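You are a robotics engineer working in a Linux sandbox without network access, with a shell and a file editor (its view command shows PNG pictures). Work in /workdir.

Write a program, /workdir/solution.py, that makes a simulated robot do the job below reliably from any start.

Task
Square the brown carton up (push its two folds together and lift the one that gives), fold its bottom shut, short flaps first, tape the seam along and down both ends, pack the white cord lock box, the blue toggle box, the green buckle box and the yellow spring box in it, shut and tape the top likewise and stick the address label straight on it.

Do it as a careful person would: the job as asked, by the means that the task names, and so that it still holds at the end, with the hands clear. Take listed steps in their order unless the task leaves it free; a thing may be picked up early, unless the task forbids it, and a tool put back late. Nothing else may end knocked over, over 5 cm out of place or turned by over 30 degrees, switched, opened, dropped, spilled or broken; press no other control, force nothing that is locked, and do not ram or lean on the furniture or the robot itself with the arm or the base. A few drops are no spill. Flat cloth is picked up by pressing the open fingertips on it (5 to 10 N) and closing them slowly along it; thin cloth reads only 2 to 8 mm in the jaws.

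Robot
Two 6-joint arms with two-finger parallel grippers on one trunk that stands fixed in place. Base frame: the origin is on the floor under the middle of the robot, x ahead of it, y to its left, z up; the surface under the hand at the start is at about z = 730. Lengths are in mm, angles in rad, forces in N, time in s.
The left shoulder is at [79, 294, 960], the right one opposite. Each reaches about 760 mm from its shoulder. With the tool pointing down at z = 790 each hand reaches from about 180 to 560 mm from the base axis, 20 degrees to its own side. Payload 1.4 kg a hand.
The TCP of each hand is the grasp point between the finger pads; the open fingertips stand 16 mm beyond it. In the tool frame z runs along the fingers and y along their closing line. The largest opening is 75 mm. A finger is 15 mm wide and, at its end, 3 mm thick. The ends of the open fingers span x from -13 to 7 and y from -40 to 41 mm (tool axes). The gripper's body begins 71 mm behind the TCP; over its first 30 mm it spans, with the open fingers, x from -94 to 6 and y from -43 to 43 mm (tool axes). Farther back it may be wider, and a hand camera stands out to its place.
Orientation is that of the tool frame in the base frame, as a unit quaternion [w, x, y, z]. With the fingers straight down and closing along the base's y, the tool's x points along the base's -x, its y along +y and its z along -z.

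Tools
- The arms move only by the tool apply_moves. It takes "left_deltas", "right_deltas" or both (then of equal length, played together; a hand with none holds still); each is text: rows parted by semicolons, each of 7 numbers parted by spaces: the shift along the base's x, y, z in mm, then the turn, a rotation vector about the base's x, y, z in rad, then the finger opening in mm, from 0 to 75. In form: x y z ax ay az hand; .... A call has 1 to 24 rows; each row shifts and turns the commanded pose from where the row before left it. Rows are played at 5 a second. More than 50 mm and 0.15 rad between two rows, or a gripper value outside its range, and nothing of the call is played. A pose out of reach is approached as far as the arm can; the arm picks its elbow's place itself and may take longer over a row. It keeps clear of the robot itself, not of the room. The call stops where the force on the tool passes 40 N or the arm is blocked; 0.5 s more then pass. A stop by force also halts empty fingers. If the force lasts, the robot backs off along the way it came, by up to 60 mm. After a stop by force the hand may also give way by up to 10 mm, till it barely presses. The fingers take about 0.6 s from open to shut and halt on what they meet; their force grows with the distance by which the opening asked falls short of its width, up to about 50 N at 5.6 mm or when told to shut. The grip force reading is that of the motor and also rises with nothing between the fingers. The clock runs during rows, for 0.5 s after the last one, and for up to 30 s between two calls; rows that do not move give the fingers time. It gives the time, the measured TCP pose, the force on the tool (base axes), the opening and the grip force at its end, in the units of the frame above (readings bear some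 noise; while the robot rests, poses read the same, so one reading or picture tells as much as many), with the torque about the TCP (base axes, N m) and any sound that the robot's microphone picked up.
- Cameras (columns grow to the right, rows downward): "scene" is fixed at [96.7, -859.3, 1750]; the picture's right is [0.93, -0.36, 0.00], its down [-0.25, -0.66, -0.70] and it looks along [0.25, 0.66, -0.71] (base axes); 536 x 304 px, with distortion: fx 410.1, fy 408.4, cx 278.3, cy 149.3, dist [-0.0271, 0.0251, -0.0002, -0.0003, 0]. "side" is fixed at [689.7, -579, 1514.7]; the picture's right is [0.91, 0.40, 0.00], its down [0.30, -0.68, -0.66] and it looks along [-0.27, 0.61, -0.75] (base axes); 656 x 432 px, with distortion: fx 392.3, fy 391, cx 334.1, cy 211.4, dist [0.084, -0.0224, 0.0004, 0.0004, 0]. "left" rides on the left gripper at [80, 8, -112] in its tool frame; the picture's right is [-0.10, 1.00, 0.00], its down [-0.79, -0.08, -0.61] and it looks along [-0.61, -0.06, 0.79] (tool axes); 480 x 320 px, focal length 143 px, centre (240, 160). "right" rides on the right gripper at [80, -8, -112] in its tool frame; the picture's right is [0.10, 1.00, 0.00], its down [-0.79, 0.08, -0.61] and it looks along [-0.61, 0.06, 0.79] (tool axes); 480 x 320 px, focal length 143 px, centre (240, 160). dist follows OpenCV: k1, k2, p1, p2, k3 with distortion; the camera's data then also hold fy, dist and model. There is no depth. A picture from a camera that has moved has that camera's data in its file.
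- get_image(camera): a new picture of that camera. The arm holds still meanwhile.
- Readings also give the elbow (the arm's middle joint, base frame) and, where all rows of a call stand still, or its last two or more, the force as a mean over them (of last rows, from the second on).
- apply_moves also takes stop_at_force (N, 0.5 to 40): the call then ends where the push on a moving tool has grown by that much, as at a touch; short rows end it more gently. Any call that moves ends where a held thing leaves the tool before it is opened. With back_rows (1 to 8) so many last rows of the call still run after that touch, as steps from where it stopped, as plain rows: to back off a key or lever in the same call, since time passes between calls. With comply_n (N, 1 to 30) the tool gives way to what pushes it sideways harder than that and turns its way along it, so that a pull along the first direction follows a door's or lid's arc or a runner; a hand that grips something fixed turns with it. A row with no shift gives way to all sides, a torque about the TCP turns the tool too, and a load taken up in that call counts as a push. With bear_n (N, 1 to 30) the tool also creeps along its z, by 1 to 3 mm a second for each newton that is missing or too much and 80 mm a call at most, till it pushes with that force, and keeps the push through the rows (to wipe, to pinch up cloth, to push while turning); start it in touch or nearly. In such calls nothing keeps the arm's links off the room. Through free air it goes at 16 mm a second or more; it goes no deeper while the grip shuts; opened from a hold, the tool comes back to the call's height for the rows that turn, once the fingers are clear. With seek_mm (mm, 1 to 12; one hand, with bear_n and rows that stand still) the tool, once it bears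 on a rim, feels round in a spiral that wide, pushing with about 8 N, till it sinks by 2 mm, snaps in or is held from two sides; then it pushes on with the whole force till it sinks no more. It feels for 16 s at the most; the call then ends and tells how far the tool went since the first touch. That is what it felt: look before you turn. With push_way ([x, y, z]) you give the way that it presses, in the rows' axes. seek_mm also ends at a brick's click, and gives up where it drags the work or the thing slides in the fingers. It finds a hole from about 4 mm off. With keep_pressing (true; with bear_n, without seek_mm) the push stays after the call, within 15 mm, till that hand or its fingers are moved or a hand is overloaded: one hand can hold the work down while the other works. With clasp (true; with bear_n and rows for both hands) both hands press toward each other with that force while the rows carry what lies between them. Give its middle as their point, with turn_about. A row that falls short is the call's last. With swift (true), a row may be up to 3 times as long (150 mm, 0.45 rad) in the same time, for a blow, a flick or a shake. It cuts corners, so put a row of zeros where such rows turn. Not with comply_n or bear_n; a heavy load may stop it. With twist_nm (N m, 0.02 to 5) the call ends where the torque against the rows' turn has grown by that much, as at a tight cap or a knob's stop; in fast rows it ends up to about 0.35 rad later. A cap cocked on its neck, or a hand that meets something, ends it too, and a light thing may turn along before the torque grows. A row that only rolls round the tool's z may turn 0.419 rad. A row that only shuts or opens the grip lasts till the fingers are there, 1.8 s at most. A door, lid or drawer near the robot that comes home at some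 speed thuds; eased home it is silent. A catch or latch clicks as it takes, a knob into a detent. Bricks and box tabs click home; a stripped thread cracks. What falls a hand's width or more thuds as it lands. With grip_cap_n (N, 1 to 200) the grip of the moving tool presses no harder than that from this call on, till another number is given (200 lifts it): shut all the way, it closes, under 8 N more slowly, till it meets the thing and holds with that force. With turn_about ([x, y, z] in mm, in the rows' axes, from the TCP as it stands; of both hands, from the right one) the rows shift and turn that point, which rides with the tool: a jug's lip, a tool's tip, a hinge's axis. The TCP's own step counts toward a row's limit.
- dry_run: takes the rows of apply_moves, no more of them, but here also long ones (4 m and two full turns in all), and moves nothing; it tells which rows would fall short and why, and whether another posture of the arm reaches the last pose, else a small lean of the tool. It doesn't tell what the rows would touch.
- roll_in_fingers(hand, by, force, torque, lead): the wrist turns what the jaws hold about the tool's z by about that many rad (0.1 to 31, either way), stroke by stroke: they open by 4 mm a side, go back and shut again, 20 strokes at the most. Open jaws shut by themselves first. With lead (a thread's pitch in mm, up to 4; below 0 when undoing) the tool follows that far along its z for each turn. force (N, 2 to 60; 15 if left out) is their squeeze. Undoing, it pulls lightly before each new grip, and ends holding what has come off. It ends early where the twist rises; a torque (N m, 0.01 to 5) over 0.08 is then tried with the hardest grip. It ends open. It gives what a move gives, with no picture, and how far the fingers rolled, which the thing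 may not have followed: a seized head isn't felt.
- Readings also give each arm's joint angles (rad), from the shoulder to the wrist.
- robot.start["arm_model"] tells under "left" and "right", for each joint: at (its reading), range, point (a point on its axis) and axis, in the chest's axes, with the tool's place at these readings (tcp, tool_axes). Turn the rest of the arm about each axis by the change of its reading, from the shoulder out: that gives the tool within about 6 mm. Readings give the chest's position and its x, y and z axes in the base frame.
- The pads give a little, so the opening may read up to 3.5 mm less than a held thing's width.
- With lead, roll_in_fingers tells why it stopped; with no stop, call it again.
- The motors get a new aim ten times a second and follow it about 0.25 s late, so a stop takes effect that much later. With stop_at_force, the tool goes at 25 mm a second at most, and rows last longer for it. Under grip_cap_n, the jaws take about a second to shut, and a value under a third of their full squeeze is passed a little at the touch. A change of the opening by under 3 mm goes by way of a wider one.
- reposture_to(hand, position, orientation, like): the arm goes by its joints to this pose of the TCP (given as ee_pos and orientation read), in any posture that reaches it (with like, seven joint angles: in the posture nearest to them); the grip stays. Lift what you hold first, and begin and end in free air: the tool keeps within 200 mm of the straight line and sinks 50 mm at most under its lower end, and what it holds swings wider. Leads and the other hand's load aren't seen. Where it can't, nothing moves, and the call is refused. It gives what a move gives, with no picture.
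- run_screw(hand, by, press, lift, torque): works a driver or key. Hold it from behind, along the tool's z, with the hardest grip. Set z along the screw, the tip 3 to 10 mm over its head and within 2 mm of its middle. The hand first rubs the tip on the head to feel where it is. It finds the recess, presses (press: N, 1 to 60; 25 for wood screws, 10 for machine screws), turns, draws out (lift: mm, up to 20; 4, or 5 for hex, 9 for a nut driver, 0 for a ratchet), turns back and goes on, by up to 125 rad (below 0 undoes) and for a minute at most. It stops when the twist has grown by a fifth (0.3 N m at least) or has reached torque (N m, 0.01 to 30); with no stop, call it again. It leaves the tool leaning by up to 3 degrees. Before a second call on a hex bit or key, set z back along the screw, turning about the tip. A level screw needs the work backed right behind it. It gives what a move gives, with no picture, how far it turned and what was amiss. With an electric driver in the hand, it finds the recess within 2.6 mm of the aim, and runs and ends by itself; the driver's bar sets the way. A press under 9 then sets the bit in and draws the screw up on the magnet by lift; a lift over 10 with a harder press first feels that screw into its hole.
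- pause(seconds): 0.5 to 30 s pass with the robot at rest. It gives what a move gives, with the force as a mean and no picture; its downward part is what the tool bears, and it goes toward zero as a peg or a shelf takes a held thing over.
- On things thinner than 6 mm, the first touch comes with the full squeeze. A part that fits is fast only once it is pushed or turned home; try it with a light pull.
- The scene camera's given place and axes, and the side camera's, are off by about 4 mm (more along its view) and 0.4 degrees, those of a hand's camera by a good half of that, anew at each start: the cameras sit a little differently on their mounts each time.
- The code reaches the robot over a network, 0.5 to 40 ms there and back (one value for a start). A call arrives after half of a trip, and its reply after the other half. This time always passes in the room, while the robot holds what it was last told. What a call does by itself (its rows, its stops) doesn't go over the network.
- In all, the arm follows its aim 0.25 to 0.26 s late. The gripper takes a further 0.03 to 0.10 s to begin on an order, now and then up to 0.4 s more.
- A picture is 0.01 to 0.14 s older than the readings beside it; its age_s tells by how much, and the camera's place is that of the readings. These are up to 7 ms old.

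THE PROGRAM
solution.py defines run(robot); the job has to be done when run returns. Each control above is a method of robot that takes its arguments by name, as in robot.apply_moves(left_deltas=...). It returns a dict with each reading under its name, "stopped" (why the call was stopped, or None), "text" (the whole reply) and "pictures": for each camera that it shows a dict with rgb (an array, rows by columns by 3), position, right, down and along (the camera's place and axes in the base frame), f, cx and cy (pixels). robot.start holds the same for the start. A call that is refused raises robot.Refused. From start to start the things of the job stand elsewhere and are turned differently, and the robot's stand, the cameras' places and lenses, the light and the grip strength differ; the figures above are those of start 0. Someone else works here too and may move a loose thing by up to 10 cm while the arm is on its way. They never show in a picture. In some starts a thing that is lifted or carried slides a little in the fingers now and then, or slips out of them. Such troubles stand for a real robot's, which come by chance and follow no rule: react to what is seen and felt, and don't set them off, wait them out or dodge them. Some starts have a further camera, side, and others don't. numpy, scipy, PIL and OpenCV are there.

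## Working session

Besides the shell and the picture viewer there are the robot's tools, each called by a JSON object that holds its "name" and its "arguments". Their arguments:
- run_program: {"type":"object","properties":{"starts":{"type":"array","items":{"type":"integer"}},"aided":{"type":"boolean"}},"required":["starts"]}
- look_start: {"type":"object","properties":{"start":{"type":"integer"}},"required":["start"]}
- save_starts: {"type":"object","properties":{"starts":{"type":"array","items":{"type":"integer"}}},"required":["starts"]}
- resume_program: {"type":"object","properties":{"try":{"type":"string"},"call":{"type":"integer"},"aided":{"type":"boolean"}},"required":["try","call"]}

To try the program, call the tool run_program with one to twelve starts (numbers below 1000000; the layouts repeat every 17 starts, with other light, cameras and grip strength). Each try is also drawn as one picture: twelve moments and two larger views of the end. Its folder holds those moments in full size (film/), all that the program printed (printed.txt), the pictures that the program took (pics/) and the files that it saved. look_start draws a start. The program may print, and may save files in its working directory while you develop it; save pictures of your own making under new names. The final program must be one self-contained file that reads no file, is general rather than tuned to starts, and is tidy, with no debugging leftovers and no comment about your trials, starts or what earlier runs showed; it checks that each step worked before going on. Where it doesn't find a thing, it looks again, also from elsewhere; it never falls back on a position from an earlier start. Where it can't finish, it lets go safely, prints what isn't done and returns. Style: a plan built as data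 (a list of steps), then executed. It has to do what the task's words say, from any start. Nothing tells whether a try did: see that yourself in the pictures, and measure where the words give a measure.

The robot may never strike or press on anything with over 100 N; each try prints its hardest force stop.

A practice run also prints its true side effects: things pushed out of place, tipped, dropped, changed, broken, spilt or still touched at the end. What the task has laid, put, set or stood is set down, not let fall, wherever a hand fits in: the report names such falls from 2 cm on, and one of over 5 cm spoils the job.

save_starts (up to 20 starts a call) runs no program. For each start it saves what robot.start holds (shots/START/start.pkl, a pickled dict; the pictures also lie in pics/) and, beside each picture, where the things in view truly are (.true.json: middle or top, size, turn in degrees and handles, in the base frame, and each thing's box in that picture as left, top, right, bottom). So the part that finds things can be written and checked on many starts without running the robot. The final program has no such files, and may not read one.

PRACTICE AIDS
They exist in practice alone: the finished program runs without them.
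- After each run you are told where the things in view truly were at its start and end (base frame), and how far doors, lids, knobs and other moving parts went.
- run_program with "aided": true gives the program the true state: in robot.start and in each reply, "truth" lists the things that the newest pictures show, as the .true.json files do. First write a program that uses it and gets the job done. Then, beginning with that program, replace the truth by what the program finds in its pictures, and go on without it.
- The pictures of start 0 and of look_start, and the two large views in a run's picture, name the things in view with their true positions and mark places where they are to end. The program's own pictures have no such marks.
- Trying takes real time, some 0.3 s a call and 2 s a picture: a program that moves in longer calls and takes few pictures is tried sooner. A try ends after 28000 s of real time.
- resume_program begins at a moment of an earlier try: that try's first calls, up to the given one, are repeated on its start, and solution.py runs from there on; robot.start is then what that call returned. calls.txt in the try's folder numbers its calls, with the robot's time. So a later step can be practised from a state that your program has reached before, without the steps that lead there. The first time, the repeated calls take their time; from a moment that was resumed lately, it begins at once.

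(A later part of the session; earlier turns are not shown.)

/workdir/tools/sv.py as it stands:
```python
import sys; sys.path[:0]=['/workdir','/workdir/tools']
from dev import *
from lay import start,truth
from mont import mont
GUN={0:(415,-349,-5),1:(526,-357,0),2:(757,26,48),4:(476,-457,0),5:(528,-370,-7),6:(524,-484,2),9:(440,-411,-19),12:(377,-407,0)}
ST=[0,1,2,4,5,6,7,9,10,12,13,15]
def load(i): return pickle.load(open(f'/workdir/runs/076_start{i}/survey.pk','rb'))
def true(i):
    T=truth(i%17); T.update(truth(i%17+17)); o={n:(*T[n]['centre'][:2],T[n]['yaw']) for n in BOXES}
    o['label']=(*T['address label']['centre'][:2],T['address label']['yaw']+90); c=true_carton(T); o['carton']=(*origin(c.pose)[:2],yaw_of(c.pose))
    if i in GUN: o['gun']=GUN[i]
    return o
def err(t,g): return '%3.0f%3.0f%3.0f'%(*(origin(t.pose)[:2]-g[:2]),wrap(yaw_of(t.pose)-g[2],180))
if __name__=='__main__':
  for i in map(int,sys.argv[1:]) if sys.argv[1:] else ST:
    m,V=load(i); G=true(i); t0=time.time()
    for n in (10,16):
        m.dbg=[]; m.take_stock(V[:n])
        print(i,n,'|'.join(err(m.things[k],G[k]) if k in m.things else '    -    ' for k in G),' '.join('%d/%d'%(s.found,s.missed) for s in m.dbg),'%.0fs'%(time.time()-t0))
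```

```bash
cd /workdir; cat src/g_sight.py src/i_plan.py
```

```text
# ---------------------------------------------------------------------------
# Looking
# ---------------------------------------------------------------------------

# How far an arm may differ from its model: its base, its joints' zeros and its camera's mount.
ARM_SPREAD = np.r_[12, 4, 4, 0.01, 0.02, 0.01, 0.006, 0.012, 0.012, 0.05, 0.05, 0.05, 2.3, 2.3, 2.3, [0.004] * 3]
SCENE_SPREAD = np.r_[5, 5, 9, [0.008] * 3]
SMALL_THINGS = {**{name: make_box(name.split()[0]) for name in BOXES}, "gun": make_gun(), "label": make_label()}
HELD_SPREAD = vec(9, 1.5, 9, 0.02, 0.15, 0.04)                  # of a thing between the fingers
TAPE_CONTRAST = 0.22                                            # log of red / blue, against the card
WIDE, CLOSE = (28, 20, 13, 8, 5, 3), (8, 5, 3, 3)               # pixels searched in the rounds of a fit


def camera_pose(picture):
    pose = shift(*picture["position"])
    pose[:3, :3] = Rotation.from_matrix(np.c_[picture["right"], picture["down"], picture["along"]]).as_matrix()
    return pose


def weight_of(sighting):
    return sighting.found - 1.5 * sighting.missed


def better(sighting, others):
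    """The best of some sightings, if it is plainly better than the one at hand."""
    best = max([sighting, *others], key=weight_of)
    return best if weight_of(best) > weight_of(sighting) + 15 and best.found > best.missed else sighting


def clear(sighting, share=0.6):
    return sighting.found >= max(8, share * (sighting.found + sighting.missed)) and sighting.doubt < 5


class Watcher(Planner):
    def __init__(self, robot):
        super().__init__(robot)
        given = {name: camera_pose(picture) for name, picture in robot.start["pictures"].items()}
        self.cameras = {hand: Camera(inv(self.read_pose(hand)) @ given[hand], self.arms[hand]) for hand in HANDS}
        self.cameras["scene"] = Camera(given["scene"])
        self.views = {name: self.view_of(name, robot.start["pictures"][name]) for name in self.cameras}

    def note(self, reply):
        super().note(reply)
        self.views, self.seen = {}, set()   # the pictures taken and the things seen since the last move

    def view_of(self, name, picture):
        balls = [arm.balls(arm.angles(), self.opening(hand)) for hand, arm in self.arms.items()]
        return View(picture, self.cameras[name], np.vstack(balls))

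    def view(self, name):
        if not self.views:
            self.wait(0.5)
        if name not in self.views:
            self.views[name] = self.view_of(name, self.robot.get_image(camera=name)["pictures"][name])
        return self.views[name]

    def screens(self, skip):
        """Cuboids of the things that may hide others."""
        things = [thing for name, thing in self.things.items() if name not in (*skip, "table", "room")]
        things += [arm.held.at(arm.pose() @ arm.held.pose) for hand, arm in self.arms.items()
                   if arm.held and hand not in skip]
        return [b for thing in things for b in thing.blocks()]

    def views_of(self, thing):
        """Pictures from those cameras that point at a thing."""
        def points_at(camera):
            eye = camera.arm.pose() @ camera.mount if camera.arm else camera.mount
            return unit(origin(inv(eye) @ thing.pose))[2] > 0.4

        return [self.view(name) for name, camera in self.cameras.items() if points_at(camera)]

    def track(self, name, thing, views):
        """Fit a thing that is about where it is thought to be."""
        return fit(views, lambda values: [thing.varied(values)], thing.spread(), self.screens((name, "feeder" * (name == "label"))))[0]

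    def search(self, name, thing, chart, allowed):
        """The best sighting of a thing in some cells of a chart."""
        turns = range(-180, 180, 10) if name in ("gun", "label") else range(-90, 90, 10)
        return max((self.track(name, place, chart.views) for place in chart.search(thing, turns, allowed)), key=weight_of)

    def record(self, name, thing):
        self.things[name] = thing.tidied()
        if name == "label":
            self.things["feeder"] = make_feeder(thing.pose)
        if name == "table":
            self.things["room"] = make_room(thing.pose)

    def on_table(self, chart, margin=0):
        """Which cells of a chart lie on the table."""
        if "table" not in self.things:
            return norm(chart.cells - (500, 0), axis=1) < 600
        local = carry(inv(self.things["table"].pose), np.pad(chart.cells, ((0, 0), (0, 1))))
        return (abs(local[:, :2]) < np.subtract(TABLE_HALF, margin)).all(1)

    # -- At the start --------------------------------------------------------

    def calibrate(self, views, reaches):
        """Fit the arms' errors, the cameras' places and the known things to the pictures, all at once."""
        names = [name for name, thing in self.things.items() if thing.looks()]
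        things = [self.things[name] for name in names]
        spreads = [ARM_SPREAD, ARM_SPREAD, SCENE_SPREAD] + [thing.spread() for thing in things]

        def build(values):
            parts = np.split(values, np.cumsum([len(spread) for spread in spreads])[:-1])
            self.errors = np.concatenate(parts[:3])
            for camera, errors in zip(self.cameras.values(), parts):
                camera.mount = camera.given @ twist(errors[-6:])
                if camera.arm:
                    camera.arm.base, camera.arm.offset = ARM_BASE[camera.arm.hand] @ twist(errors), errors[6:12]
            return [thing.varied(part) for thing, part in zip(things, parts[3:])]

        sightings = fit(views, build, np.concatenate(spreads), self.screens(tuple(names)), reaches, self.errors)
        for name, sighting in zip(names, sightings):
            self.record(name, sighting.thing)
        for arm in self.arms.values():
            arm.aim = arm.aim._replace(pose=arm.pose())
        return sightings

    def first_look(self):
        """Find the large things from where the robot starts, so that the arms can move safely."""
        views, self.errors = [self.view(name) for name in self.cameras], []

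        def trial(name, place, before):
            self.things, self.errors = {**before[0], name: place}, before[1]
            sightings = self.calibrate(views, WIDE if name == "carton" else WIDE[2:])
            return sum(map(weight_of, sightings)), self.things, self.errors

        self.things = {}
        for name, thing, turns, margin in (("carton", make_flat_carton(), range(0, 180, 6), 0),
                                           ("table", make_table(), range(-72, 73, 4), 0),
                                           ("stand", make_stand(), range(-90, 91, 6), 130)):
            places = [place for chart in (Chart(views[-1:]), Chart(views))
                      for place in chart.search(thing, turns, self.on_table(chart, margin), 2)]
            before = self.things, self.errors
            _, self.things, self.errors = max((trial(name, place, before) for place in places), key=lambda t: t[0])
            self.calibrate(views, CLOSE)
        return views

    def look_round(self, views):
        """Two more views: of what has been seen least, from postures unlike the earlier ones."""
        margins = {"table": 100, "stand": vec(30, 100, 30), "room": 25}
        self.unknown = padded(ROBOT_BODY, 20) + [b for name, margin in margins.items()
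                                                 for b in padded(self.things[name].blocks(), margin)]
        targets = carry(self.things["table"].pose, np.transpose(combinations((-220, -70), range(-390, 391, 130), (0,))))
        cover = sum(view.locate(targets)[1] / norm(targets - origin(view.pose), axis=1) ** 2 for view in views)
        for hand, arm in self.arms.items():
            options = (self.outlooks(hand, targets[k], (290, 370), tuple(self.things)) for k in np.argsort(cover))
            poses = np.concatenate([arm.aim.pose[None], *itertools.islice(filter(len, options), 4)])
            before = np.array([view.angles for view in views if view.camera.arm is arm])
            steps = norm((arm.solve(poses)[0][:, None] - before) * vec(1.5, 1.5, 1, 1, 1.2, 0.6), axis=-1)
            novelty = np.minimum(steps.min(1), 0.5 + 0.25 * len(before))
            self.visit(hand, poses, 0.2 * steps[:, -1] - novelty)
        self.unknown = []
        return [self.view(hand) for hand in HANDS]

    def take_stock(self, views):
        """Improve the calibration, and search the table for the things that are not yet found."""
        self.calibrate(views, WIDE[1:])
        chart, stand = Chart(views), self.things["stand"]
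        self.record("stand", max((self.track("stand", stand.at(stand.pose @ shift(y=y)), views)
                                  for y in range(-150, 151, 50)), key=weight_of).thing)
        for name, thing in SMALL_THINGS.items():
            if name not in self.things:
                sighting = self.search(name, thing, chart, self.on_table(chart))
                if clear(sighting) and sighting.found > 40:
                    self.record(name, sighting.thing)

    def survey(self):
        """Look round till all things are found and it is known how far the arms are off."""
        views = self.first_look()
        for rounds in (3, 4, 3, 3):
            for _ in range(rounds):
                views += self.look_round(views)
            views.append(self.view("scene"))
            self.take_stock(views)
            missing = [name for name in SMALL_THINGS if name not in self.things]
            if len(views) > 15 and not missing:
                self.calibrate(views, CLOSE)
                return
        raise Trouble("not found: " + ", ".join(missing))

    # -- During the job ------------------------------------------------------

    def outlooks(self, hand, target, distances, skip):
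        """Free tool poses from which a hand's camera has a point well in view."""
        direction, lean, roll, below, distance = combinations(range(-120, 121, 30), (12, 28, 44), range(0, 360, 30),
                                                              (12, 25, 38), distances)
        eyes = shift(*target) @ pointing(direction, lean, roll) @ shift(z=-distance)
        poses = eyes @ turn("y", below) @ shift(*-origin(self.cameras[hand].mount))
        poses = poses[free_length(target, -eyes[:, :3, 2], padded(ROBOT_BODY, 30) + self.screens(skip)) > distance]
        other = self.standing_balls(OTHER[hand]) + vec(0, 0, 0, 25)
        return poses[self.merit(hand, poses[:, None], OPEN, beside=other) > 20]

    def visit(self, hand, poses, cost):
        """Go to the cheapest of some poses to which there is a way."""
        for k in np.argsort(cost)[:9:3]:
            with contextlib.suppress(NoWay):
                return self.travel(hand, poses[k], OPEN)

    def glances(self, name, thing):
        """Sets of views of a thing: first from where the hands are, then from one new place after another."""
        views, target = self.views_of(thing), origin(thing.pose)
        yield views
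        for hand in 2 * sorted(HANDS, key=lambda hand: norm(target - origin(ARM_BASE[hand]))):
            arm = self.arms[hand]
            if arm.held or arm.aim.force.any():
                continue
            poses = self.outlooks(hand, target, (270, 340, 430), (name, "feeder"))
            if len(poses):
                ways = unit(origin(poses @ self.cameras[hand].mount) - target)
                likeness = (ways @ np.transpose([unit(origin(view.pose) - target) for view in views])).max(1)
                self.visit(hand, poses, 900 * np.maximum(likeness, 0.85) + norm(origin(poses) - target, axis=1)
                           + norm((arm.solve(poses)[0] - arm.angles()) * LEVERS, axis=1) / 4)
                views = views + self.views_of(thing)
                yield views[-4:]

    def sighting(self, name, views, radius=180):
        """The best fit for a thing: as it is thought to be, else in another state, else at another place."""
        thing = self.things[name]
        best = self.track(name, thing, views)
        for _ in range(2):
            if best.missed > 10:
                best = better(best, [self.track(name, other, views) for other in best.thing.variants()])
        if best.missed > 0.3 * best.found or radius > 200:
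            chart = Chart(views)
            near = norm(chart.cells - origin(thing.pose)[:2], axis=1) < radius
            for guess in [thing] + thing.variants()[:2]:
                best = better(best, [self.search(name, guess, chart, near)])
                if clear(best, 0.7):
                    break
        return best

    def see(self, name):
        """Where and how a thing is now."""
        if name in self.seen:
            return self.things[name]
        for count, views in enumerate(self.glances(name, self.things[name])):
            sighting = self.sighting(name, views, 180 + 300 * (count // 2))
            self.peek("see", name, sighting, views)
            if clear(sighting, 0.7 if count < 2 else 0.55):
                self.record(name, sighting.thing)
                self.seen.add(name)
                return self.things[name]
        raise Trouble(f"the {name} is not to be seen")

    def confirm(self, name):
        """Look at a thing from where the hands are: it may have been moved while they came."""
        sighting = self.sighting(name, self.views_of(self.things[name]))
        self.peek("confirm", name, sighting, self.views_of(self.things[name]))
        if clear(sighting):
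            self.record(name, sighting.thing)
        elif sighting.missed > sighting.found + 5:
            raise Trouble(f"the {name} is no longer where it was")
        return self.things[name]

    def see_held(self, hand):
        """Find how a thing sits between the fingers."""
        arm = self.arms[hand]
        tool, held = arm.pose(), arm.held
        views = self.views_of(held.at(tool))
        best = max((fit(views, lambda values: [held.at(tool @ twist(values) @ held.pose)], HELD_SPREAD,
                        self.screens((hand,)), start=vec(0, 0, 0, 0, swivel), slack=0.3)[0]
                    for swivel in (0, -0.2, 0.2)), key=weight_of)
        self.peek("held", hand, best, views)
        if best.missed > best.found + 5:
            raise Trouble(f"the {held.name} has slid in the fingers")
        arm.held = held.at(inv(tool) @ best.thing.pose)

    def tape_shows(self):
        """Whether tape runs up the right end of the carton and on past the middle of the seam."""
        carton = self.see("carton")
        track = np.array([(-END, 0, TOP - depth) for depth in (28, 13)] + [(x, 0, TOP) for x in range(-101, 30, 18)])
        normals = np.where(track[:, 2:] < TOP, -carton.pose[:3, 0], Z)
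        points = carry(carton.pose, track + vec(-12, 12, -45, 45)[:, None, None] * Y)
        evidence = np.full(len(track), np.nan)
        for views in self.glances("carton", carton.at(carton.pose @ shift(-END))):
            for view in views:
                pixels, seen = view.locate(points.reshape(-1, 3), self.screens(("carton",)))
                seen = seen.reshape(4, -1).all(0) & ((unit(origin(view.pose) - points[0]) * normals).sum(1) > 0.25)
                rgb = np.log(sample(view.rgb, pixels.reshape(4, -1, 2), cv2.INTER_LINEAR) + 4.0)
                contrast = vec(0.5, 0.5, -0.5, -0.5) @ (rgb[..., 0] - rgb[..., 2])
                evidence[seen] = np.fmax(evidence, contrast)[seen]
            self.peek("tape", "carton", evidence, views)
            if (evidence > TAPE_CONTRAST).all():
                break
        return (evidence > TAPE_CONTRAST).mean() > 0.5 and not (evidence < TAPE_CONTRAST).any()


# ---------------------------------------------------------------------------
# The plan
# ---------------------------------------------------------------------------

# A step brings the carton to its station, does its action and makes its check. If that
# goes wrong it is tried again, and so many steps before it as redo says are done anew.
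Step = collections.namedtuple("Step", "what station action check redo", defaults=(None, 0))
call = operator.methodcaller
TRIES = 5


def shutting(end, station, packed):
    """The steps that fold an end of the carton shut and tape it."""
    return [
        Step(f"fold the short {end} flaps", station, call("fold_short_flaps", packed), call("is_folded", *SHORT_SIDES)),
        Step(f"fold the far {end} flap", station, call("fold_long_flap", FAR, packed), call("is_folded", FAR), redo=1),
        Step(f"fold the near {end} flap", station, call("fold_long_flap", NEAR, False), call("is_folded", NEAR)),
        Step(f"tape the {end} from one end", TAPING, call("tape"), call("has_strips", 1)),
        Step("turn the carton round", HALF_TURNED, call("move_carton", TURNED), call("is_turned")),
        Step(f"tape the {end} from the other end", TAPING, call("tape"), call("has_strips", 2)),
    ]


PLAN = [
    Step("find the things", None, call("get_ready")),
    *[Step(f"lay the {box} within reach", None, call("lay_ready", box), call("is_handy", box)) for box in BOXES],
    Step("open the flat carton", SQUARING, call("open_carton"), call("is_open", 12)),
    Step("square the carton up", None, call("overbend_carton"), call("is_open", 82)),
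    Step("stand the carton bottom up", None, call("tumble", FOLDING, "bottom"), call("stands", "bottom")),
    *shutting("bottom", FOLDING, packed=False),
    Step("lay the carton on its side", TUMBLING, call("tumble", TUMBLING, "top"), call("stands", None, "top")),
    Step("stand the carton top up", None, call("tumble", FILLING, "top"), call("stands", "top")),
    *[Step(f"pack the {box}", FILLING, call("pack", box), call("is_packed", box)) for box in BOXES],
    *shutting("top", CLOSING, packed=True),
    Step("stick the address label on", LABELLING, call("stick_label"), call("is_labelled")),
    Step("put the tape gun back", None, call("return_gun")),
    Step("take the hands away", None, call("stand_clear")),
]


def attempt(job, step):
    if step.station and not any(arm.held for arm in job.arms.values()):
        job.place_carton(step.station)
    step.action(job)


def perform(job, number):
    """Do a step of the plan. Tells whether it worked."""
    step = PLAN[number]
    for tries in range(TRIES):
        try:
            if tries and step.check and step.check(job):
                return True
            for part in PLAN[number - step.redo * (tries % 2):number + 1]:
                attempt(job, part)
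            if not step.check or step.check(job):
                return True
            print(f"{step.what}: not yet as it should be")
        except (Trouble, job.robot.Refused) as trouble:
            print(f"{step.what}: {trouble}")
            with contextlib.suppress(Trouble, job.robot.Refused):
                job.recover()
    return False


def run(robot):
    job = Job(robot)
    for number in range(len(PLAN)):
        if not perform(job, number):
            print("Not done:", "; ".join(step.what for step in PLAN[number:]))
            return
    print("The carton is packed, taped and labelled.")
```

```bash
cd /workdir; sed -n 1,300p src/h_steps.py
```

```text
# ---------------------------------------------------------------------------
# The steps of the job
# ---------------------------------------------------------------------------

CREASE_TIME = 14                            # seconds that a fold is held to make it stay
SHORT_PUSH, LONG_PUSH = 4.5, 7
LOOSE = (*BOXES, "gun")

# The hand that takes a loose thing, its opening on the way there, and the thing's width.
Handling = collections.namedtuple("Handling", "hand gap width")
HANDLING = {"gun": Handling("right", GUN_GAP, 22), **dict.fromkeys(BOXES, Handling("left", OPEN - 3, 50))}

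# Where the carton is worked on: the hand poses that must be possible there, the ideal
# place (x, y, yaw) and the yaws that are tried.
Station = collections.namedtuple("Station", "needs ideal yaws")
SQUARING = Station(Planner.squaring_poses, (420, -90, 90), range(60, 121, 10))
FOLDING = Station(functools.partial(Planner.folding_poses, packed=False), (410, -50, 100), range(70, 131, 15))
TAPING = Station(Planner.taping_poses, (440, 0, 105), range(90, 136, 15))
HALF_TURNED = Station(functools.partial(Planner.turning_poses, motion=turn("z", -95)), (460, 0, 45), (40, 45, 52))
TURNED = Station(Planner.taping_poses, (450, 0, -50), (-42, -50, -58))
TUMBLING = Station(functools.partial(Planner.turning_poses, motion=turn("x", 90)), (425, -20, 90), (80, 90, 100))
FILLING = Station(Planner.filling_poses, (410, 60, 90), range(75, 121, 15))
CLOSING = FILLING._replace(needs=functools.partial(Planner.folding_poses, packed=True))
LABELLING = Station(Planner.label_poses, (450, 0, 90), range(60, 131, 10))


class Job(Watcher):
    def get_ready(self):
        """Find all things, and the place where the carton is likely to be packed."""
        self.survey()
        self.gun_home = self.things["gun"]
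        carton = Carton(np.eye(4), 0)
        carton.flaps[1] = 90
        with self.cleared():
            self.packing_place = self.best_place(self.free_places("carton", carton, *FILLING[1:]), self.filling_poses)
        if not self.packing_place:
            raise Trouble("no place to pack the carton")

    @contextlib.contextmanager
    def cleared(self):
        """Plan as if the loose things were out of the way."""
        self.ignored = LOOSE
        yield
        self.ignored = ()

    def loose(self):
        """The loose things that are on the table, the nearest first."""
        return sorted(set(LOOSE) & set(self.things), key=lambda name: norm(origin(self.things[name].pose)))

    def park(self, hand):
        """Take a hand out of the way, to its own side."""
        x, y, z, lean = combinations((230, 280, 340), (260, 320, 380), (980, 1040, 1120), (20, 40))
        poses = shift(x, -SIGN[hand] * y, z) @ pointing(0, lean)
        choice = self.choose(hand, poses[:, None], OPEN, abs(y - 350) / 20 + abs(x - 280) / 50 + z / 100,
                             held=self.arms[hand].held, beside=self.standing_balls(OTHER[hand]))
        if choice.merit > 0:
            self.travel(hand, choice.poses[0])

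    def reach(self, *choices):
        """Bring hands to the first poses of their choices, one after the other."""
        def hindered(choice):
            poses, room = (choice.poses, 3 * ROOM) if len(choices) == 1 else (choice.poses[0], ROOM)
            return ball_distance(self.sweep(choice.hand, poses, choice.gap, self.arms[choice.hand].held),
                                 self.standing_balls(OTHER[choice.hand])) < room

        if min(choice.merit for choice in choices) <= -6:
            raise Trouble("no room for the hands")
        order = sorted(choices, key=hindered)
        for attempt in range(3):
            try:
                if attempt or hindered(order[0]):
                    self.park(OTHER[order[0].hand])
                for choice in order:
                    self.travel(choice.hand, choice.poses[0], None if self.arms[choice.hand].held else choice.gap)
                return
            except NoWay:
                order.reverse()
        raise NoWay("no free way for the hands")

    def approach(self, name, *choices):
        """Bring hands to a thing. Gives their poses, adjusted to what is seen from there."""
        before = self.things[name].pose
        self.reach(*choices)
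        after = self.confirm(name).pose
        distance, angle = apart(before, after)
        if distance > 12 or angle > 7:
            raise Trouble(f"the {name} has moved")
        return [after @ inv(before) @ choice.poses for choice in choices]

    def stand_clear(self):
        for hand in HANDS:
            with contextlib.suppress(NoWay):
                self.park(hand)

    def recover(self):
        """After a mishap: leave off pushing, back away and set down what is held."""
        self.ignored, self.unknown = (), []
        self.move({hand: [Aim(arm.pose(), arm.aim.gap)] for hand, arm in self.arms.items()}, SLOW, dwell=3)
        carrying = {hand: arm for hand, arm in self.arms.items() if arm.held and arm.held.name in LOOSE}
        for hand, arm in carrying.items():
            if self.opening(hand) < HANDLING[arm.held.name].width / 2:
                self.things[arm.held.name], arm.held = fallen(arm.held.at(arm.pose() @ arm.held.pose)), None
        self.nudge({hand: 25 * Z - 25 * arm.aim.pose[:3, 2] for hand, arm in self.arms.items()}, SLOW)
        for hand, arm in carrying.items():
            if arm.held:
                self.put(hand, arm.held.rest)
        self.stand_clear()

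    # -- Loose things --------------------------------------------------------

    def pick(self, name, choice):
        """Take a thing from the table, with the first two poses of a choice."""
        hand, gap, width = HANDLING[name]
        arm, grip = self.arms[hand], self.approach(name, choice._replace(gap=gap))[0][1]
        self.move({hand: [Aim(grip @ shift(z=-40), gap)]}, 10, dwell=1)
        self.settle(hand)
        self.move({hand: [Aim(grip, gap)]}, 10, dwell=1)
        self.grip(hand, 0)
        if abs(self.opening(hand) - width) > 6:
            self.grip(hand, gap)
            raise Trouble(f"the fingers missed the {name}")
        thing = self.things.pop(name)
        arm.held = thing.at(inv(grip) @ thing.pose, name=name, rest=thing.pose)
        self.nudge({hand: 45 * Z - 25 * arm.aim.pose[:3, 2]}, 10)

    def put(self, hand, pose):
        """Set down what a hand holds."""
        arm = self.arms[hand]
        name, gap = arm.held.name, HANDLING[arm.held.name].gap
        tool = pose @ inv(arm.held.pose)
        self.travel(hand, moved(tool, 45 * Z - 15 * tool[:3, 2]))
        self.move({hand: [Aim(moved(tool, 20 * Z)), Aim(tool)]}, SLOW, dwell=1)
        self.things[name], arm.held = arm.held.at(pose), None
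        self.move({hand: [Aim(tool)]}, dwell=2)
        self.grip(hand, gap)
        self.move({hand: [Aim(tool @ HOVER, gap)]})

    def relocate(self, name, places, avoid=None):
        """Move a box or the gun to one of some places, clear of some balls."""
        hand, gap, _ = HANDLING[name]
        grips, cost = gun_grips() if name == "gun" else box_grips((0,), range(-20, 51, 10), (-18, -9, 0, 9, 18))

        def needs(place):
            yield self.pick_poses(hand, name, grips, gap, cost, [self.things[name], place])

        if self.pick_poses(hand, name, grips, gap).merit < 3:
            self.pull_nearer(name, hand)
        if avoid is not None:
            places = (place for place in places
                      if (block_distance(avoid[:, :3], place.blocks()) - avoid[:, 3]).min() > ROOM + 8)
        goal = self.best_place(places, needs)
        if goal is None:
            raise Trouble(f"no place for the {name}")
        self.pick(name, next(needs(goal)))
        self.put(hand, goal.pose)
        self.see(name)

    def spare_places(self, name):
        """Free places for a box or the gun, off to the side."""
        ideal, yaws = ((390, -480, 75), range(-105, 106, 15)) if name == "gun" else ((360, 400, 0), (-40, 0, 40))
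        return self.free_places(name, self.things[name], ideal, yaws, (300, 540), 10)

    def handy(self, name, place):
        """Whether a box can be taken for packing at a place, or the gun for taping."""
        if name == "gun":
            return self.pick_poses("right", name, TAPING_GRIP[None], GUN_GAP, places=[place]).merit > 6
        return self.packing_poses(self.packing_place, BOXES.index(name), place).merit > 6

    def handy_places(self, name):
        return (place for place in self.spare_places(name) if self.handy(name, place))

    def lay_ready(self, name):
        if not self.handy(name, self.see(name)):
            self.relocate(name, self.handy_places(name))

    def make_room(self, way, choices):
        """Clear loose things from where the hands and the carton are going to be."""
        balls = np.vstack([self.sweep(choice.hand, choice.poses, choice.gap) for choice in choices]
                          + [np.pad(moment.points(), ((0, 0), (0, 1))) for moment in way[1:]])
        for name in self.loose():
            if (block_distance(balls[:, :3], self.things[name].blocks()) - balls[:, 3]).min() < 22:
                self.relocate(name, self.spare_places(name), balls)

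    # -- Moving the carton ---------------------------------------------------

    def suits(self, station, carton, least):
        """Whether the carton can be worked on where it is."""
        return (min(station.yaws) - 12 < yaw_of(carton.pose) < max(station.yaws) + 12
                and self.footing(carton, ("carton",)) > -8
                and all(choice.merit > least for choice in station.needs(self, carton)))

    def place_carton(self, station):
        """See to it that the carton is at a station."""
        for least in (AMPLE / 2, 1, 0, -3):
            if self.suits(station, self.see("carton"), least):
                return
            self.move_carton(station)
        raise Trouble("the carton does not get to its place")

    def move_carton(self, station, tumble=0):
        """Clear a place for a station and move the carton there, or as far toward it as one hold allows."""
        carton = self.see("carton")
        for name in self.loose():
            with contextlib.suppress(Trouble):
                self.confirm(name)
        flat = carton.skew < -80
        way_to = functools.partial(sliding_way if flat else carton_way, carton)

        def holds(way):
            for hand in HANDS:
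                yield (self.drag_poses(hand, "carton", way, -SIGN[hand] * 130, 9) if flat
                       else self.clasp_poses(hand, way))

        def search(station, tumble, least):
            def needs(place):
                yield from station.needs(self, place.tidied())
                way = way_to(place)
                if min(self.footing(moment, ("carton",)) for moment in way[2:-1]) > -12:
                    yield from holds(way)
                else:
                    yield Choice(-100, None, None, None)

            places = self.free_places("carton", carton.at(carton.pose @ turn("x", tumble)), *station[1:],
                                      room=14 if tumble else 4)
            goal = self.best_place(places, needs, least)
            return goal and (way_to(goal), list(needs(goal)))

        found = search(station, tumble, AMPLE / 2)
        if not found:
            yaw = (yaw_of(carton.pose) + station.ideal[2]) / 2
            halfway = Station(lambda *_: (), (*station.ideal[:2], yaw), (yaw - 12, yaw, yaw + 12))
            with self.cleared():
                found = search(station, tumble, 0) or search(TUMBLING if tumble else halfway, 0, 0)
            if not found:
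                raise Trouble("no place to work on the carton")
            self.make_room(*found)
        (self.drag if flat else self.clasp)("carton", found[0], list(holds(found[0])))

    def tumble(self, station, end):
        """Give the carton a quarter turn about its length, toward having a given end up."""
        carton = self.see("carton")
        rises = carton.at(carton.pose @ turn("x", -90)).tidied().upper_end() == end
        self.move_carton(station, -90 if rises else 90)

    def drag(self, name, way, choices):
        """Slide a thing over the table under the fingertips."""
        paths = [[Aim(poses[1])] + [Aim(pose, 0, -8 * Z) for pose in poses[1:-1]] + [Aim(poses[-2]), Aim(poses[-1])]
                 for poses in self.approach(name, *choices)]
        self.move({choice.hand: path for choice, path in zip(choices, paths)}, SLOW)
        self.things[name] = way[-1]

    def pull_nearer(self, name, hand):
        """Slide a box that lies too far off to be gripped toward the arm."""
        thing = self.things[name]
        home = azimuth(origin(ARM_BASE[hand]) - origin(thing.pose))
        ways = [sliding_way(thing, thing.at(moved(thing.pose, 90 * heading(home + aside))))
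                for aside in (0, 20, -20, 40, -40)]
        way = max(ways, key=lambda way: min(10, *(self.footing(moment, (name,)) for moment in way[1:])))
        self.drag(name, way, [self.drag_poses(hand, name, way, 0, 2 * BOX_HALF[2])])
        self.see(name)

    def clasp(self, name, way, choices):
        """Carry the carton between the two hands."""
        carton, poses = way[0], dict(zip(HANDS, self.approach(name, *choices)))
        squeeze = 5 + 1.3 * carton.weight
        paths = {}
        for hand in HANDS:
            bearing = [0] + [carton.weight / 2] * (len(way) - 2) + [0]
            paths[hand] = [Aim(pose, 0, lift * Z - squeeze * wall[:3, 0])
                           for pose, wall, lift in zip(poses[hand][1:], clasped_walls(hand, way), bearing)]
        self.move({hand: [Aim(poses[hand][1])] + paths[hand][:2] for hand in HANDS}, SLOW)
        self.move({hand: paths[hand][2:-1] for hand in HANDS}, 12)
        self.things["carton"] = way[-1].tidied()
        self.move({hand: [paths[hand][-1], Aim(poses[hand][-2]), Aim(poses[hand][-1])] for hand in HANDS}, SLOW)

    # -- Squaring up ---------------------------------------------------------

    def diagonal(self, carton, angle):
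        """The direction from the right fold to the left one."""
        return bed_of(carton)[:3, :3] @ unit(-origin(right_fold(angle)))

    def open_carton(self):
        """Push the two folds together and lift the right one."""
        carton = self.see("carton")
        angles = [angle for angle, _ in OPENING]
        left, right = self.approach("carton", self.stop_poses(carton, angles), self.lift_poses(carton))
        carton = self.things["carton"]
        pushes = [push * self.diagonal(carton, angle) for angle, push in OPENING]
        paths = {"left": [Aim(pose, 0, -0.8 * push * vec(1, 1, 0) - 6 * Z) for pose, push in zip(left[1:], pushes)],
                 "right": [Aim(pose, 0, push + min(angle / 6, 3) * Z)
                           for pose, push, angle in zip(right[2:], pushes, angles)]}
        self.set_stop(left, [Aim(pose) for pose in right[:2]])
        for k in range(len(OPENING)):
            self.move({hand: paths[hand][k:k + 1] for hand in HANDS}, SLOW, dwell=2)
            self.peek("opening")
            gave = self.lag("right") @ carton.pose[:3, 0] < 22
            if not gave:
                break
```

```bash
cd /workdir; sed -n 301,530p src/h_steps.py; cat tools/fake.py tools/ed.py tools/lay.py
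```

```text
        self.wait(6)
        self.move({"left": [Aim(left[k + 1], 0, -3 * Z)],
                   "right": [Aim(pose) for pose in right[k + 2:-5 if gave else 1:-1]]}, SLOW)
        self.things["carton"] = carton.opened(25 if gave else 2)
        along = carton.pose[:3, 0]
        self.nudge({"left": 10 * along + 15 * Z, "right": -25 * along}, SLOW)
        self.nudge({"left": 30 * Z, "right": 50 * Z})

    def set_stop(self, poses, right):
        """Stand the left fingers on the table, while the right hand goes through some aims."""
        self.move({"left": [Aim(poses[0]), Aim(moved(poses[1], 20 * Z))], "right": right[:1]}, SLOW, dwell=1)
        self.settle("left")
        self.move({"left": [Aim(poses[1]), Aim(poses[1], 0, -6 * Z)], "right": right[1:]}, SLOW, dwell=1)

    def overbend_carton(self):
        """Take the risen fold well past square, so that it springs back to square."""
        carton = self.see("carton")
        angles = np.linspace(carton.skew + 90, OVERBEND[0], 6)
        left, right = self.approach("carton", self.stop_poses(carton, angles), self.hook_poses(carton, angles))
        along = carton.pose[:3, 0]
        self.set_stop(left, [Aim(pose, OPEN) for pose in right[:2]])
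        self.move({"left": [Aim(pose, 0, -3 * along - 5 * Z) for pose in left[1:]],
                   "right": [Aim(pose, OPEN, 2 * along) for pose in right[2:-len(OVERBEND)]]}, SLOW)
        self.peek("hooked")
        bearing = [Aim(pose, OPEN, -4 * Z, vec(0, OPEN / 2, TIP)) for pose in right[-len(OVERBEND):]]
        self.move({"right": bearing[:1], "left": [Aim(left[-1])]}, SLOW)
        self.nudge({"left": 25 * along + 15 * Z}, SLOW)
        self.things["carton"] = carton.opened(OVERBEND[0])
        self.park("left")
        self.peek("left off")
        self.move({"right": bearing[1:]}, SLOW)
        self.wait(3)
        self.peek("over")
        self.move({"right": [Aim(aim.pose, OPEN) for aim in bearing[-2::-1]]}, SLOW)
        self.nudge({"right": 60 * Z})
        self.things["carton"] = carton.opened(90)

    # -- Folding -------------------------------------------------------------

    def fold_short_flaps(self, packed):
        carton = self.see("carton")
        most = {"left": 180, "right": ON_STACK if packed else 180}
        choices = [self.short_flap_poses(hand, carton, most[hand]) for hand in HANDS]
        paths = {}
        poses = dict(zip(HANDS, self.approach("carton", *choices)))
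        for hand in HANDS:
            angles = np.minimum(SHORT_FOLD, most[hand])
            pushes = np.where(angles < SHORT_FOLD, 8, np.where(angles > 0, SHORT_PUSH, 1))
            paths[hand] = [Aim(pose, 0, -push * carton.flap(OWN_END[hand], angle)[:3, 0])
                           for pose, angle, push in zip(poses[hand], angles, pushes)][1:]
        self.move(paths, 10)
        self.wait(CREASE_TIME)
        self.peek("short held")
        self.move({hand: [Aim(pose) for pose in poses[hand][-2:1:-1]] for hand in HANDS}, 10)
        self.things["carton"] = carton.folded({0: 92, 2: 58 if packed else 92})

    def fold_long_flap(self, side, packed):
        carton = self.see("carton")
        hand, push, hold = self.long_flap_poses(carton, side, packed)
        helper, (push, hold) = OTHER[hand], self.approach("carton", push, hold)
        down = -15 * Z if packed else np.zeros(3)
        self.move({hand: [Aim(push[1])], helper: [Aim(hold[1]), Aim(hold[1], 0, down)]}, SLOW)
        strength = LONG_PUSH
        for pose, angle in zip(push[2:], LONG_FOLD[2:]):
            way = -carton.flap(side, max(angle, 25))[:3, 0]
            for _ in range(3):
                self.move({hand: [Aim(pose, 0, strength * way)],
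                           helper: [Aim(hold[1], 0, down - strength * way * vec(1, 1, 0))]}, SLOW, dwell=1)
                behind = (self.lag(hand) - self.lag(helper) * vec(1, 1, 0)) @ way
                strength = np.clip(strength + behind / 7, LONG_PUSH - 1, LONG_PUSH + 5)
                if behind < 8:
                    break
        if norm(self.lag(hand) - self.lag(helper)) > 30:
            self.peek("failed")
            raise Trouble("the long flap does not fold")
        self.move({hand: [Aim(push[-1], 0, (strength + 2) * way)]}, SLOW)
        self.wait(CREASE_TIME)
        self.peek("long held")
        self.move({helper: [Aim(hold[1]), Aim(hold[0])]}, SLOW)
        self.move({hand: [Aim(pose) for pose in push[:-6:-1]]}, SLOW)
        self.things["carton"] = carton.folded({0: 90, 2: 90, side: 53})

    # -- Taping --------------------------------------------------------------

    def take_gun(self):
        self.lay_ready("gun")
        self.pick("gun", self.pick_poses("right", "gun", TAPING_GRIP[None], GUN_GAP))

    def tape(self):
        """Lay a strip up the right end and along the seam, and cut it on the far edge."""
        right = self.arms["right"]
        carton = self.see("carton")
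        self.take_gun()
        straddle = self.approach("carton", *self.taping_poses(carton, right.held))[1]

        def roll(place, push=(0, 0), off=(0, 0, 0)):
            return Aim(gun_on(carton, *np.add(STROKE[place], off)) @ inv(right.held.pose), 0,
                       push[0] * carton.pose[:3, 0] + push[1] * Z, point_of(right.held.pose, *ROLLER))

        self.move({"left": [Aim(moved(straddle[1], 30 * Z), OPEN), Aim(moved(straddle[1], 15 * Z), OPEN, -10 * Z),
                            Aim(straddle[1], OPEN, -24 * Z)]}, SLOW, dwell=2)
        self.things["carton"] = self.things["carton"].shut()
        carton = self.confirm("carton")
        if carton.flaps[0].min() < 80:
            raise Trouble("the flaps are not down")
        self.see_held("right")
        self.move({"right": [roll("before")]}, SLOW, dwell=1)
        self.settle("right")
        self.move({"right": [roll("start")]}, 6)
        self.steer("right", [roll("start", (5, 0)), roll("rise", (5, 0), (0, -22, 0)), roll("rise", (4.5, 0))])
        self.move({"right": [roll("rise", off=(-3, 0, 0)), roll("rise", off=(-5, 20, 0)),
                             roll("on", off=(-16, 9, 0)), roll("on", off=(0, 8, 0))]}, 6, dwell=1)
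        self.settle("right")
        trim = self.steer("right", [roll("on", (0, -3)), roll("on", (0, -6.5)),
                                    roll("tacked", (0, -6.5), (-35, 0, 0)), roll("tacked", (0, -6.5))])
        self.peek("tacked")
        self.move({"left": [Aim(straddle[1], OPEN), Aim(straddle[0], OPEN)]}, SLOW)
        self.park("left")
        self.steer("right", [roll("off", (0, -6.5), (-45 * k, 0, 3 * k)) for k in (2, 1, 0)], trim)
        self.move({"right": [roll("off", (1, -1), (12, 0, -10)), roll("cut", (0, -1), (0, 12, 0)), roll("cut", (0, -2))]}, 6)
        self.peek("cut")
        self.move({"right": [roll("cut"), roll("cut", off=(10, 70, 10))]}, SLOW)
        self.put("right", right.held.rest)
        if self.tape_shows():
            self.things["carton"].taped[0, OWN_END["right"]] = True

    # -- Packing -------------------------------------------------------------

    def pack(self, name):
        number, carton = BOXES.index(name), self.see("carton")
        self.packing_place = carton
        self.lay_ready(name)
        choice = self.packing_poses(carton, number, self.things[name])
        self.pick(name, choice)
        arm = self.arms["left"]
        way = choice.poses[2:] @ arm.held.pose
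        self.travel("left", choice.poses[2])
        self.see_held("left")
        distance, angle = apart(way[0] @ inv(arm.held.pose), choice.poses[2])
        if distance > 14 or angle > 12:
            raise Trouble(f"the {name} has slid in the fingers")
        way, = self.approach("carton", choice._replace(poses=way @ inv(arm.held.pose)))
        self.move({"left": [Aim(pose) for pose in way]}, 10, dwell=1)
        self.peek("in")
        if norm(self.lag("left")) > 14:
            self.move({"left": [Aim(pose) for pose in way[::-1]]}, 10)
            raise Trouble(f"the {name} does not go in")
        box, arm.held = arm.held.at(way[-1] @ arm.held.pose), None
        self.packed.append(name)
        self.things["carton"].weight += 0.8
        self.grip("left", BOX_GAP)
        self.move({"left": [Aim(pose, BOX_GAP) for pose in way[-2::-1]]})
        self.peek("packed", name, self.track(name, box, self.views_of(box)), self.views_of(box))

    # -- The label -----------------------------------------------------------

    def take_label(self, hold):
        hand, arm = hold.hand, self.arms[hold.hand]
        poses, = self.approach("label", hold._replace(gap=LABEL_GAP))
        self.move({hand: [Aim(pose, LABEL_GAP) for pose in poses[:2]]}, SLOW, dwell=1)
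        self.settle(hand)
        self.grip(hand, 0)
        label = self.things.pop("label")
        arm.held = label.at(inv(poses[1]) @ label.pose, name="label")
        self.move({hand: [Aim(poses[2])]}, 5)

    def stick_label(self):
        carton = self.see("carton")
        if "label" in self.things:
            self.see("label")
            self.label_hold = self.label_poses(carton), carton.pose
            self.take_label(self.label_hold[0][0])
        (hold, press), planned = self.label_hold
        hand, helper, arm = hold.hand, press.hand, self.arms[hold.hand]
        over, on, off = self.approach("carton", hold._replace(poses=carton.pose @ inv(planned) @ hold.poses[3:]))[0]
        self.move({hand: [Aim(on), Aim(on, 0, -1.5 * Z)]}, 6)
        label, pressing = arm.held.at(on @ arm.held.pose), on @ inv(hold.poses[4]) @ press.poses
        along = label.pose[:3, 0]

        def dab(place):
            pose = moved(pressing[1], (place - 5) * along)
            return [Aim(moved(pose, 25 * Z)), Aim(pose), Aim(pose, 0, -11 * Z)]

        self.travel(helper, moved(pressing[0], LABEL_THIRD * along), 0)
        self.peek("laid", "label", self.track("label", label, self.views_of(label)), self.views_of(label))
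        self.move({helper: dab(LABEL_THIRD)}, SLOW, dwell=3)
        self.move({helper: dab(LABEL_THIRD)[::-1] + dab(5)}, SLOW, dwell=3)
        arm.held = None
        self.move({hand: [Aim(moved(on, 6 * Z), 12)]}, dwell=3)
        self.move({hand: [Aim(off, 12)]}, 4)
        self.nudge({hand: 20 * Z - 50 * along})
        self.move({helper: dab(5)[::-1] + dab(-LABEL_THIRD)}, SLOW, dwell=3)
        self.move({helper: dab(-LABEL_THIRD)[::-1]}, SLOW)
        self.things["stuck label"] = label.at(moved(label.pose, -2.5 * Z))

    def return_gun(self):
        """Lay the gun where it was found, or as near to that as can be."""
        home = self.gun_home.pose
        if apart(self.see("gun").pose, home)[0] > 20:
            yaws = yaw_of(home) + vec(-20, 0, 20)
            self.relocate("gun", self.free_places("gun", self.things["gun"], (*origin(home)[:2], yaws[1]), yaws))

    # -- Checks --------------------------------------------------------------

    def is_handy(self, name):
        return self.handy(name, self.see(name))

    def is_open(self, angle):
        return self.see("carton").skew + 90 > angle

    def stands(self, *ends):
        return self.see("carton").upper_end() in ends

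    def is_folded(self, *sides):
        return self.see("carton").flaps[0, sides].min() > 35

    def has_strips(self, count):
        return self.things["carton"].taped[0].sum() >= count

    def is_turned(self):
        return self.see("carton").taped[0, OWN_END["left"]]

    def is_packed(self, name):
        return name in self.packed

    def is_labelled(self):
        if "stuck label" not in self.things:
            return False
        place = inv(self.see("carton").pose) @ self.see("stuck label").pose
        return abs(wrap(yaw_of(place), 180)) < 6 and (abs(origin(place)[:2]) < (50, 40)).all()
"""dry test of the job's logic with an ideal robot and ideal sight: fake.py layouts..."""
import sys; sys.path[:0]=['/workdir','/workdir/tools']
import dev; from dev import *
from lay import start,truth
from sv import true,load,ST
def send(m,commands):
    for h,rows in commands.items():
        a=m.arms[h]; a.command=rows[-1][0]; a.reading=a.settings(a.aim)[0]; g=rows[-1][1]
        m.reply[h+'_finger_gap']=g or (50 if h=='left' else 22)*(not m.reply[h+'_finger_gap']<15)
    m.rows=getattr(m,'rows',0)+len(rows)+2.5
GUNS={3:(480,-380,0),8:(420,-380,0),11:(470,-340,0),14:(570,-340,0),16:(470,-370,0),15:(150,-560,-45)}
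def layout(i):
    f='/tmp/lay%d.pk'%i
    if not os.path.exists(f):
        if i in ST: m,V=load(i); m.take_stock(V[:10]); m.take_stock(V)
        else:
            class R: start=start(i)
            m=Watcher(R); V=m.first_look(); m.take_stock(V)
        G=true(i); G.setdefault('gun',GUNS.get(i))
        for n,t in SMALL_THINGS.items():
            if n not in m.things: print('guess',i,n); g=G[n]; m.record(n,t.at(spot(g[0],g[1],t.pose[2,3],g[2] if n in('gun','label') else wrap(g[2],180))))
        pickle.dump({n:t.pose for n,t in m.things.items()},open(f,'wb'))
    return pickle.load(open(f,'rb'))
P=lambda t:'%d,%d/%d'%(*origin(t.pose)[:2],yaw_of(t.pose))
class Fake(Job):
    send=send; anchor=wait=peek=see_held=track=views_of=lambda *a:0; tape_shows=lambda m:True
    def see(m,n): return m.things[n]
    confirm=see
    def survey(m):
        K={**SMALL_THINGS,'carton':make_flat_carton(),'table':make_table(),'stand':make_stand()}
        for n,p in m.lay.items():
            if n in K: m.record(n,K[n].at(p))
    def put(m,h,pose):
        t=m.arms[h].held
        if pose is not t.rest: print(' %s>%s'%(t.name[:3],P(t.at(pose))),end='')
        super().put(h,pose)
    def drag(m,n,way,c): print(' drag-%s>%s'%(n[:3],P(way[-1])),end=''); super().drag(n,way,c)
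    def clasp(m,n,way,c): print(' >%s'%P(way[-1]),end=''); super().clasp(n,way,c)
    def reach(m,*c):
        if min(x.merit for x in c)<3: print(' (merit %.0f)'%min(x.merit for x in c),end='')
        super().reach(*c)
def make(i):
    class R: start=start(i); Refused=ZeroDivisionError
    m=Fake(R); m.lay=layout(i); return m
if __name__=='__main__':
    S.TRIES=2
    for i in map(int,sys.argv[1:]):
        m=make(i); t0=time.time(); print('LAYOUT',i,end=':')
        for k in range(len(PLAN)):
            t1=time.time(); print('' if k%5 else ' [%d]'%k,end=''); r=m.robot; m.robot=None; m.views={}; pickle.dump(m,open('/tmp/f%d_%d.pk'%(i,k),'wb')); m.robot=r
            if not perform(m,k): print('FAILED',k); break
            if time.time()-t1>10: print(' {%d: %.0fs}'%(k,time.time()-t1),end='')
        print(' cpu %.0f sim %.0f'%(time.time()-t0,getattr(m,'rows',0)/5),flush=True)
def edit(f,*pairs):
    f='/workdir/src/'+f; s=open(f).read()
    for a,b in pairs:
        assert s.count(a)==1,(f,a,s.count(a)); s=s.replace(a,b)
    open(f,'w').write(s)
def between(f,a,b,new):
    f='/workdir/src/'+f; s=open(f).read(); i=s.index(a); j=s.index(b,i) if b else len(s); open(f,'w').write(s[:i]+new+s[j:])
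import sys,glob,json,pickle; sys.path[:0]=['/workdir','/workdir/tools']
from lib0 import *
from mont import mont
def truth(i):
    T={}
    for f in glob.glob(f'/workdir/shots/{i}/pics/*true.json'):
        for t in json.load(open(f))['things']: T[t['name'].replace('brown carton ','')]=t
    return T
def start(i): return pickle.load(open(f'/workdir/shots/{i}/start.pkl','rb'))
if __name__=='__main__':
  ims=[]
  for i in range(17):
    T=truth(i); T.update(truth(i+17)); S=start(i); s=.24; W,H=1500,1000; o=A(420,0,730)
    im=rectify(S['pictures']['scene'],o,A(0,-1,0),A(1,0,0),W,H,s); im2=rectify(S['pictures']['side'],o,A(0,-1,0),A(1,0,0),W,H,s)
    im=np.where(im2.sum(-1,keepdims=True)>0,im2,im).copy()
    px=lambda p:(int((W/2-p[1])*s),int((H/2-(p[0]-o[0]))*s))
    def rect(c,yaw,a,b,col):
        c=A(*c); cv2.polylines(im,[np.array([px(c+hd(yaw)*a/2*i+hd(yaw+90)*b/2*j) for i,j in((1,1),(1,-1),(-1,-1),(-1,1))])],True,col,1)
    for n,t in T.items():
        if 'size' in t and 'centre' in t and n!='brown carton': rect(t['centre'],t['yaw'],*t['size'][:2],(0,0,255) if 'gun' in n else (255,0,255))
    oo,R,*_=carton_from_truth(T); yaw=deg(np.arctan2(R[1,0],R[0,0])); rect(oo-R[:,0]*75,yaw,370,243,(0,255,255))
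    for h in BASE: cv2.circle(im,px(BASE[h]),4,(0,255,0),-1)
    cv2.drawMarker(im,px((450,0)),(0,255,0),cv2.MARKER_CROSS,10)
    print(i,(oo-R[:,0]*75).round()[:2],round(yaw-90),'gun',T.get('red tape gun',{}).get('centre'),T.get('red tape gun',{}).get('yaw'),'lab',T['address label']['centre'][:2],T['address label']['yaw']+90)
    ims.append(im)
  mont(ims,'/workdir/v/m.png',4,1.0,[str(i) for i in range(17)])
```

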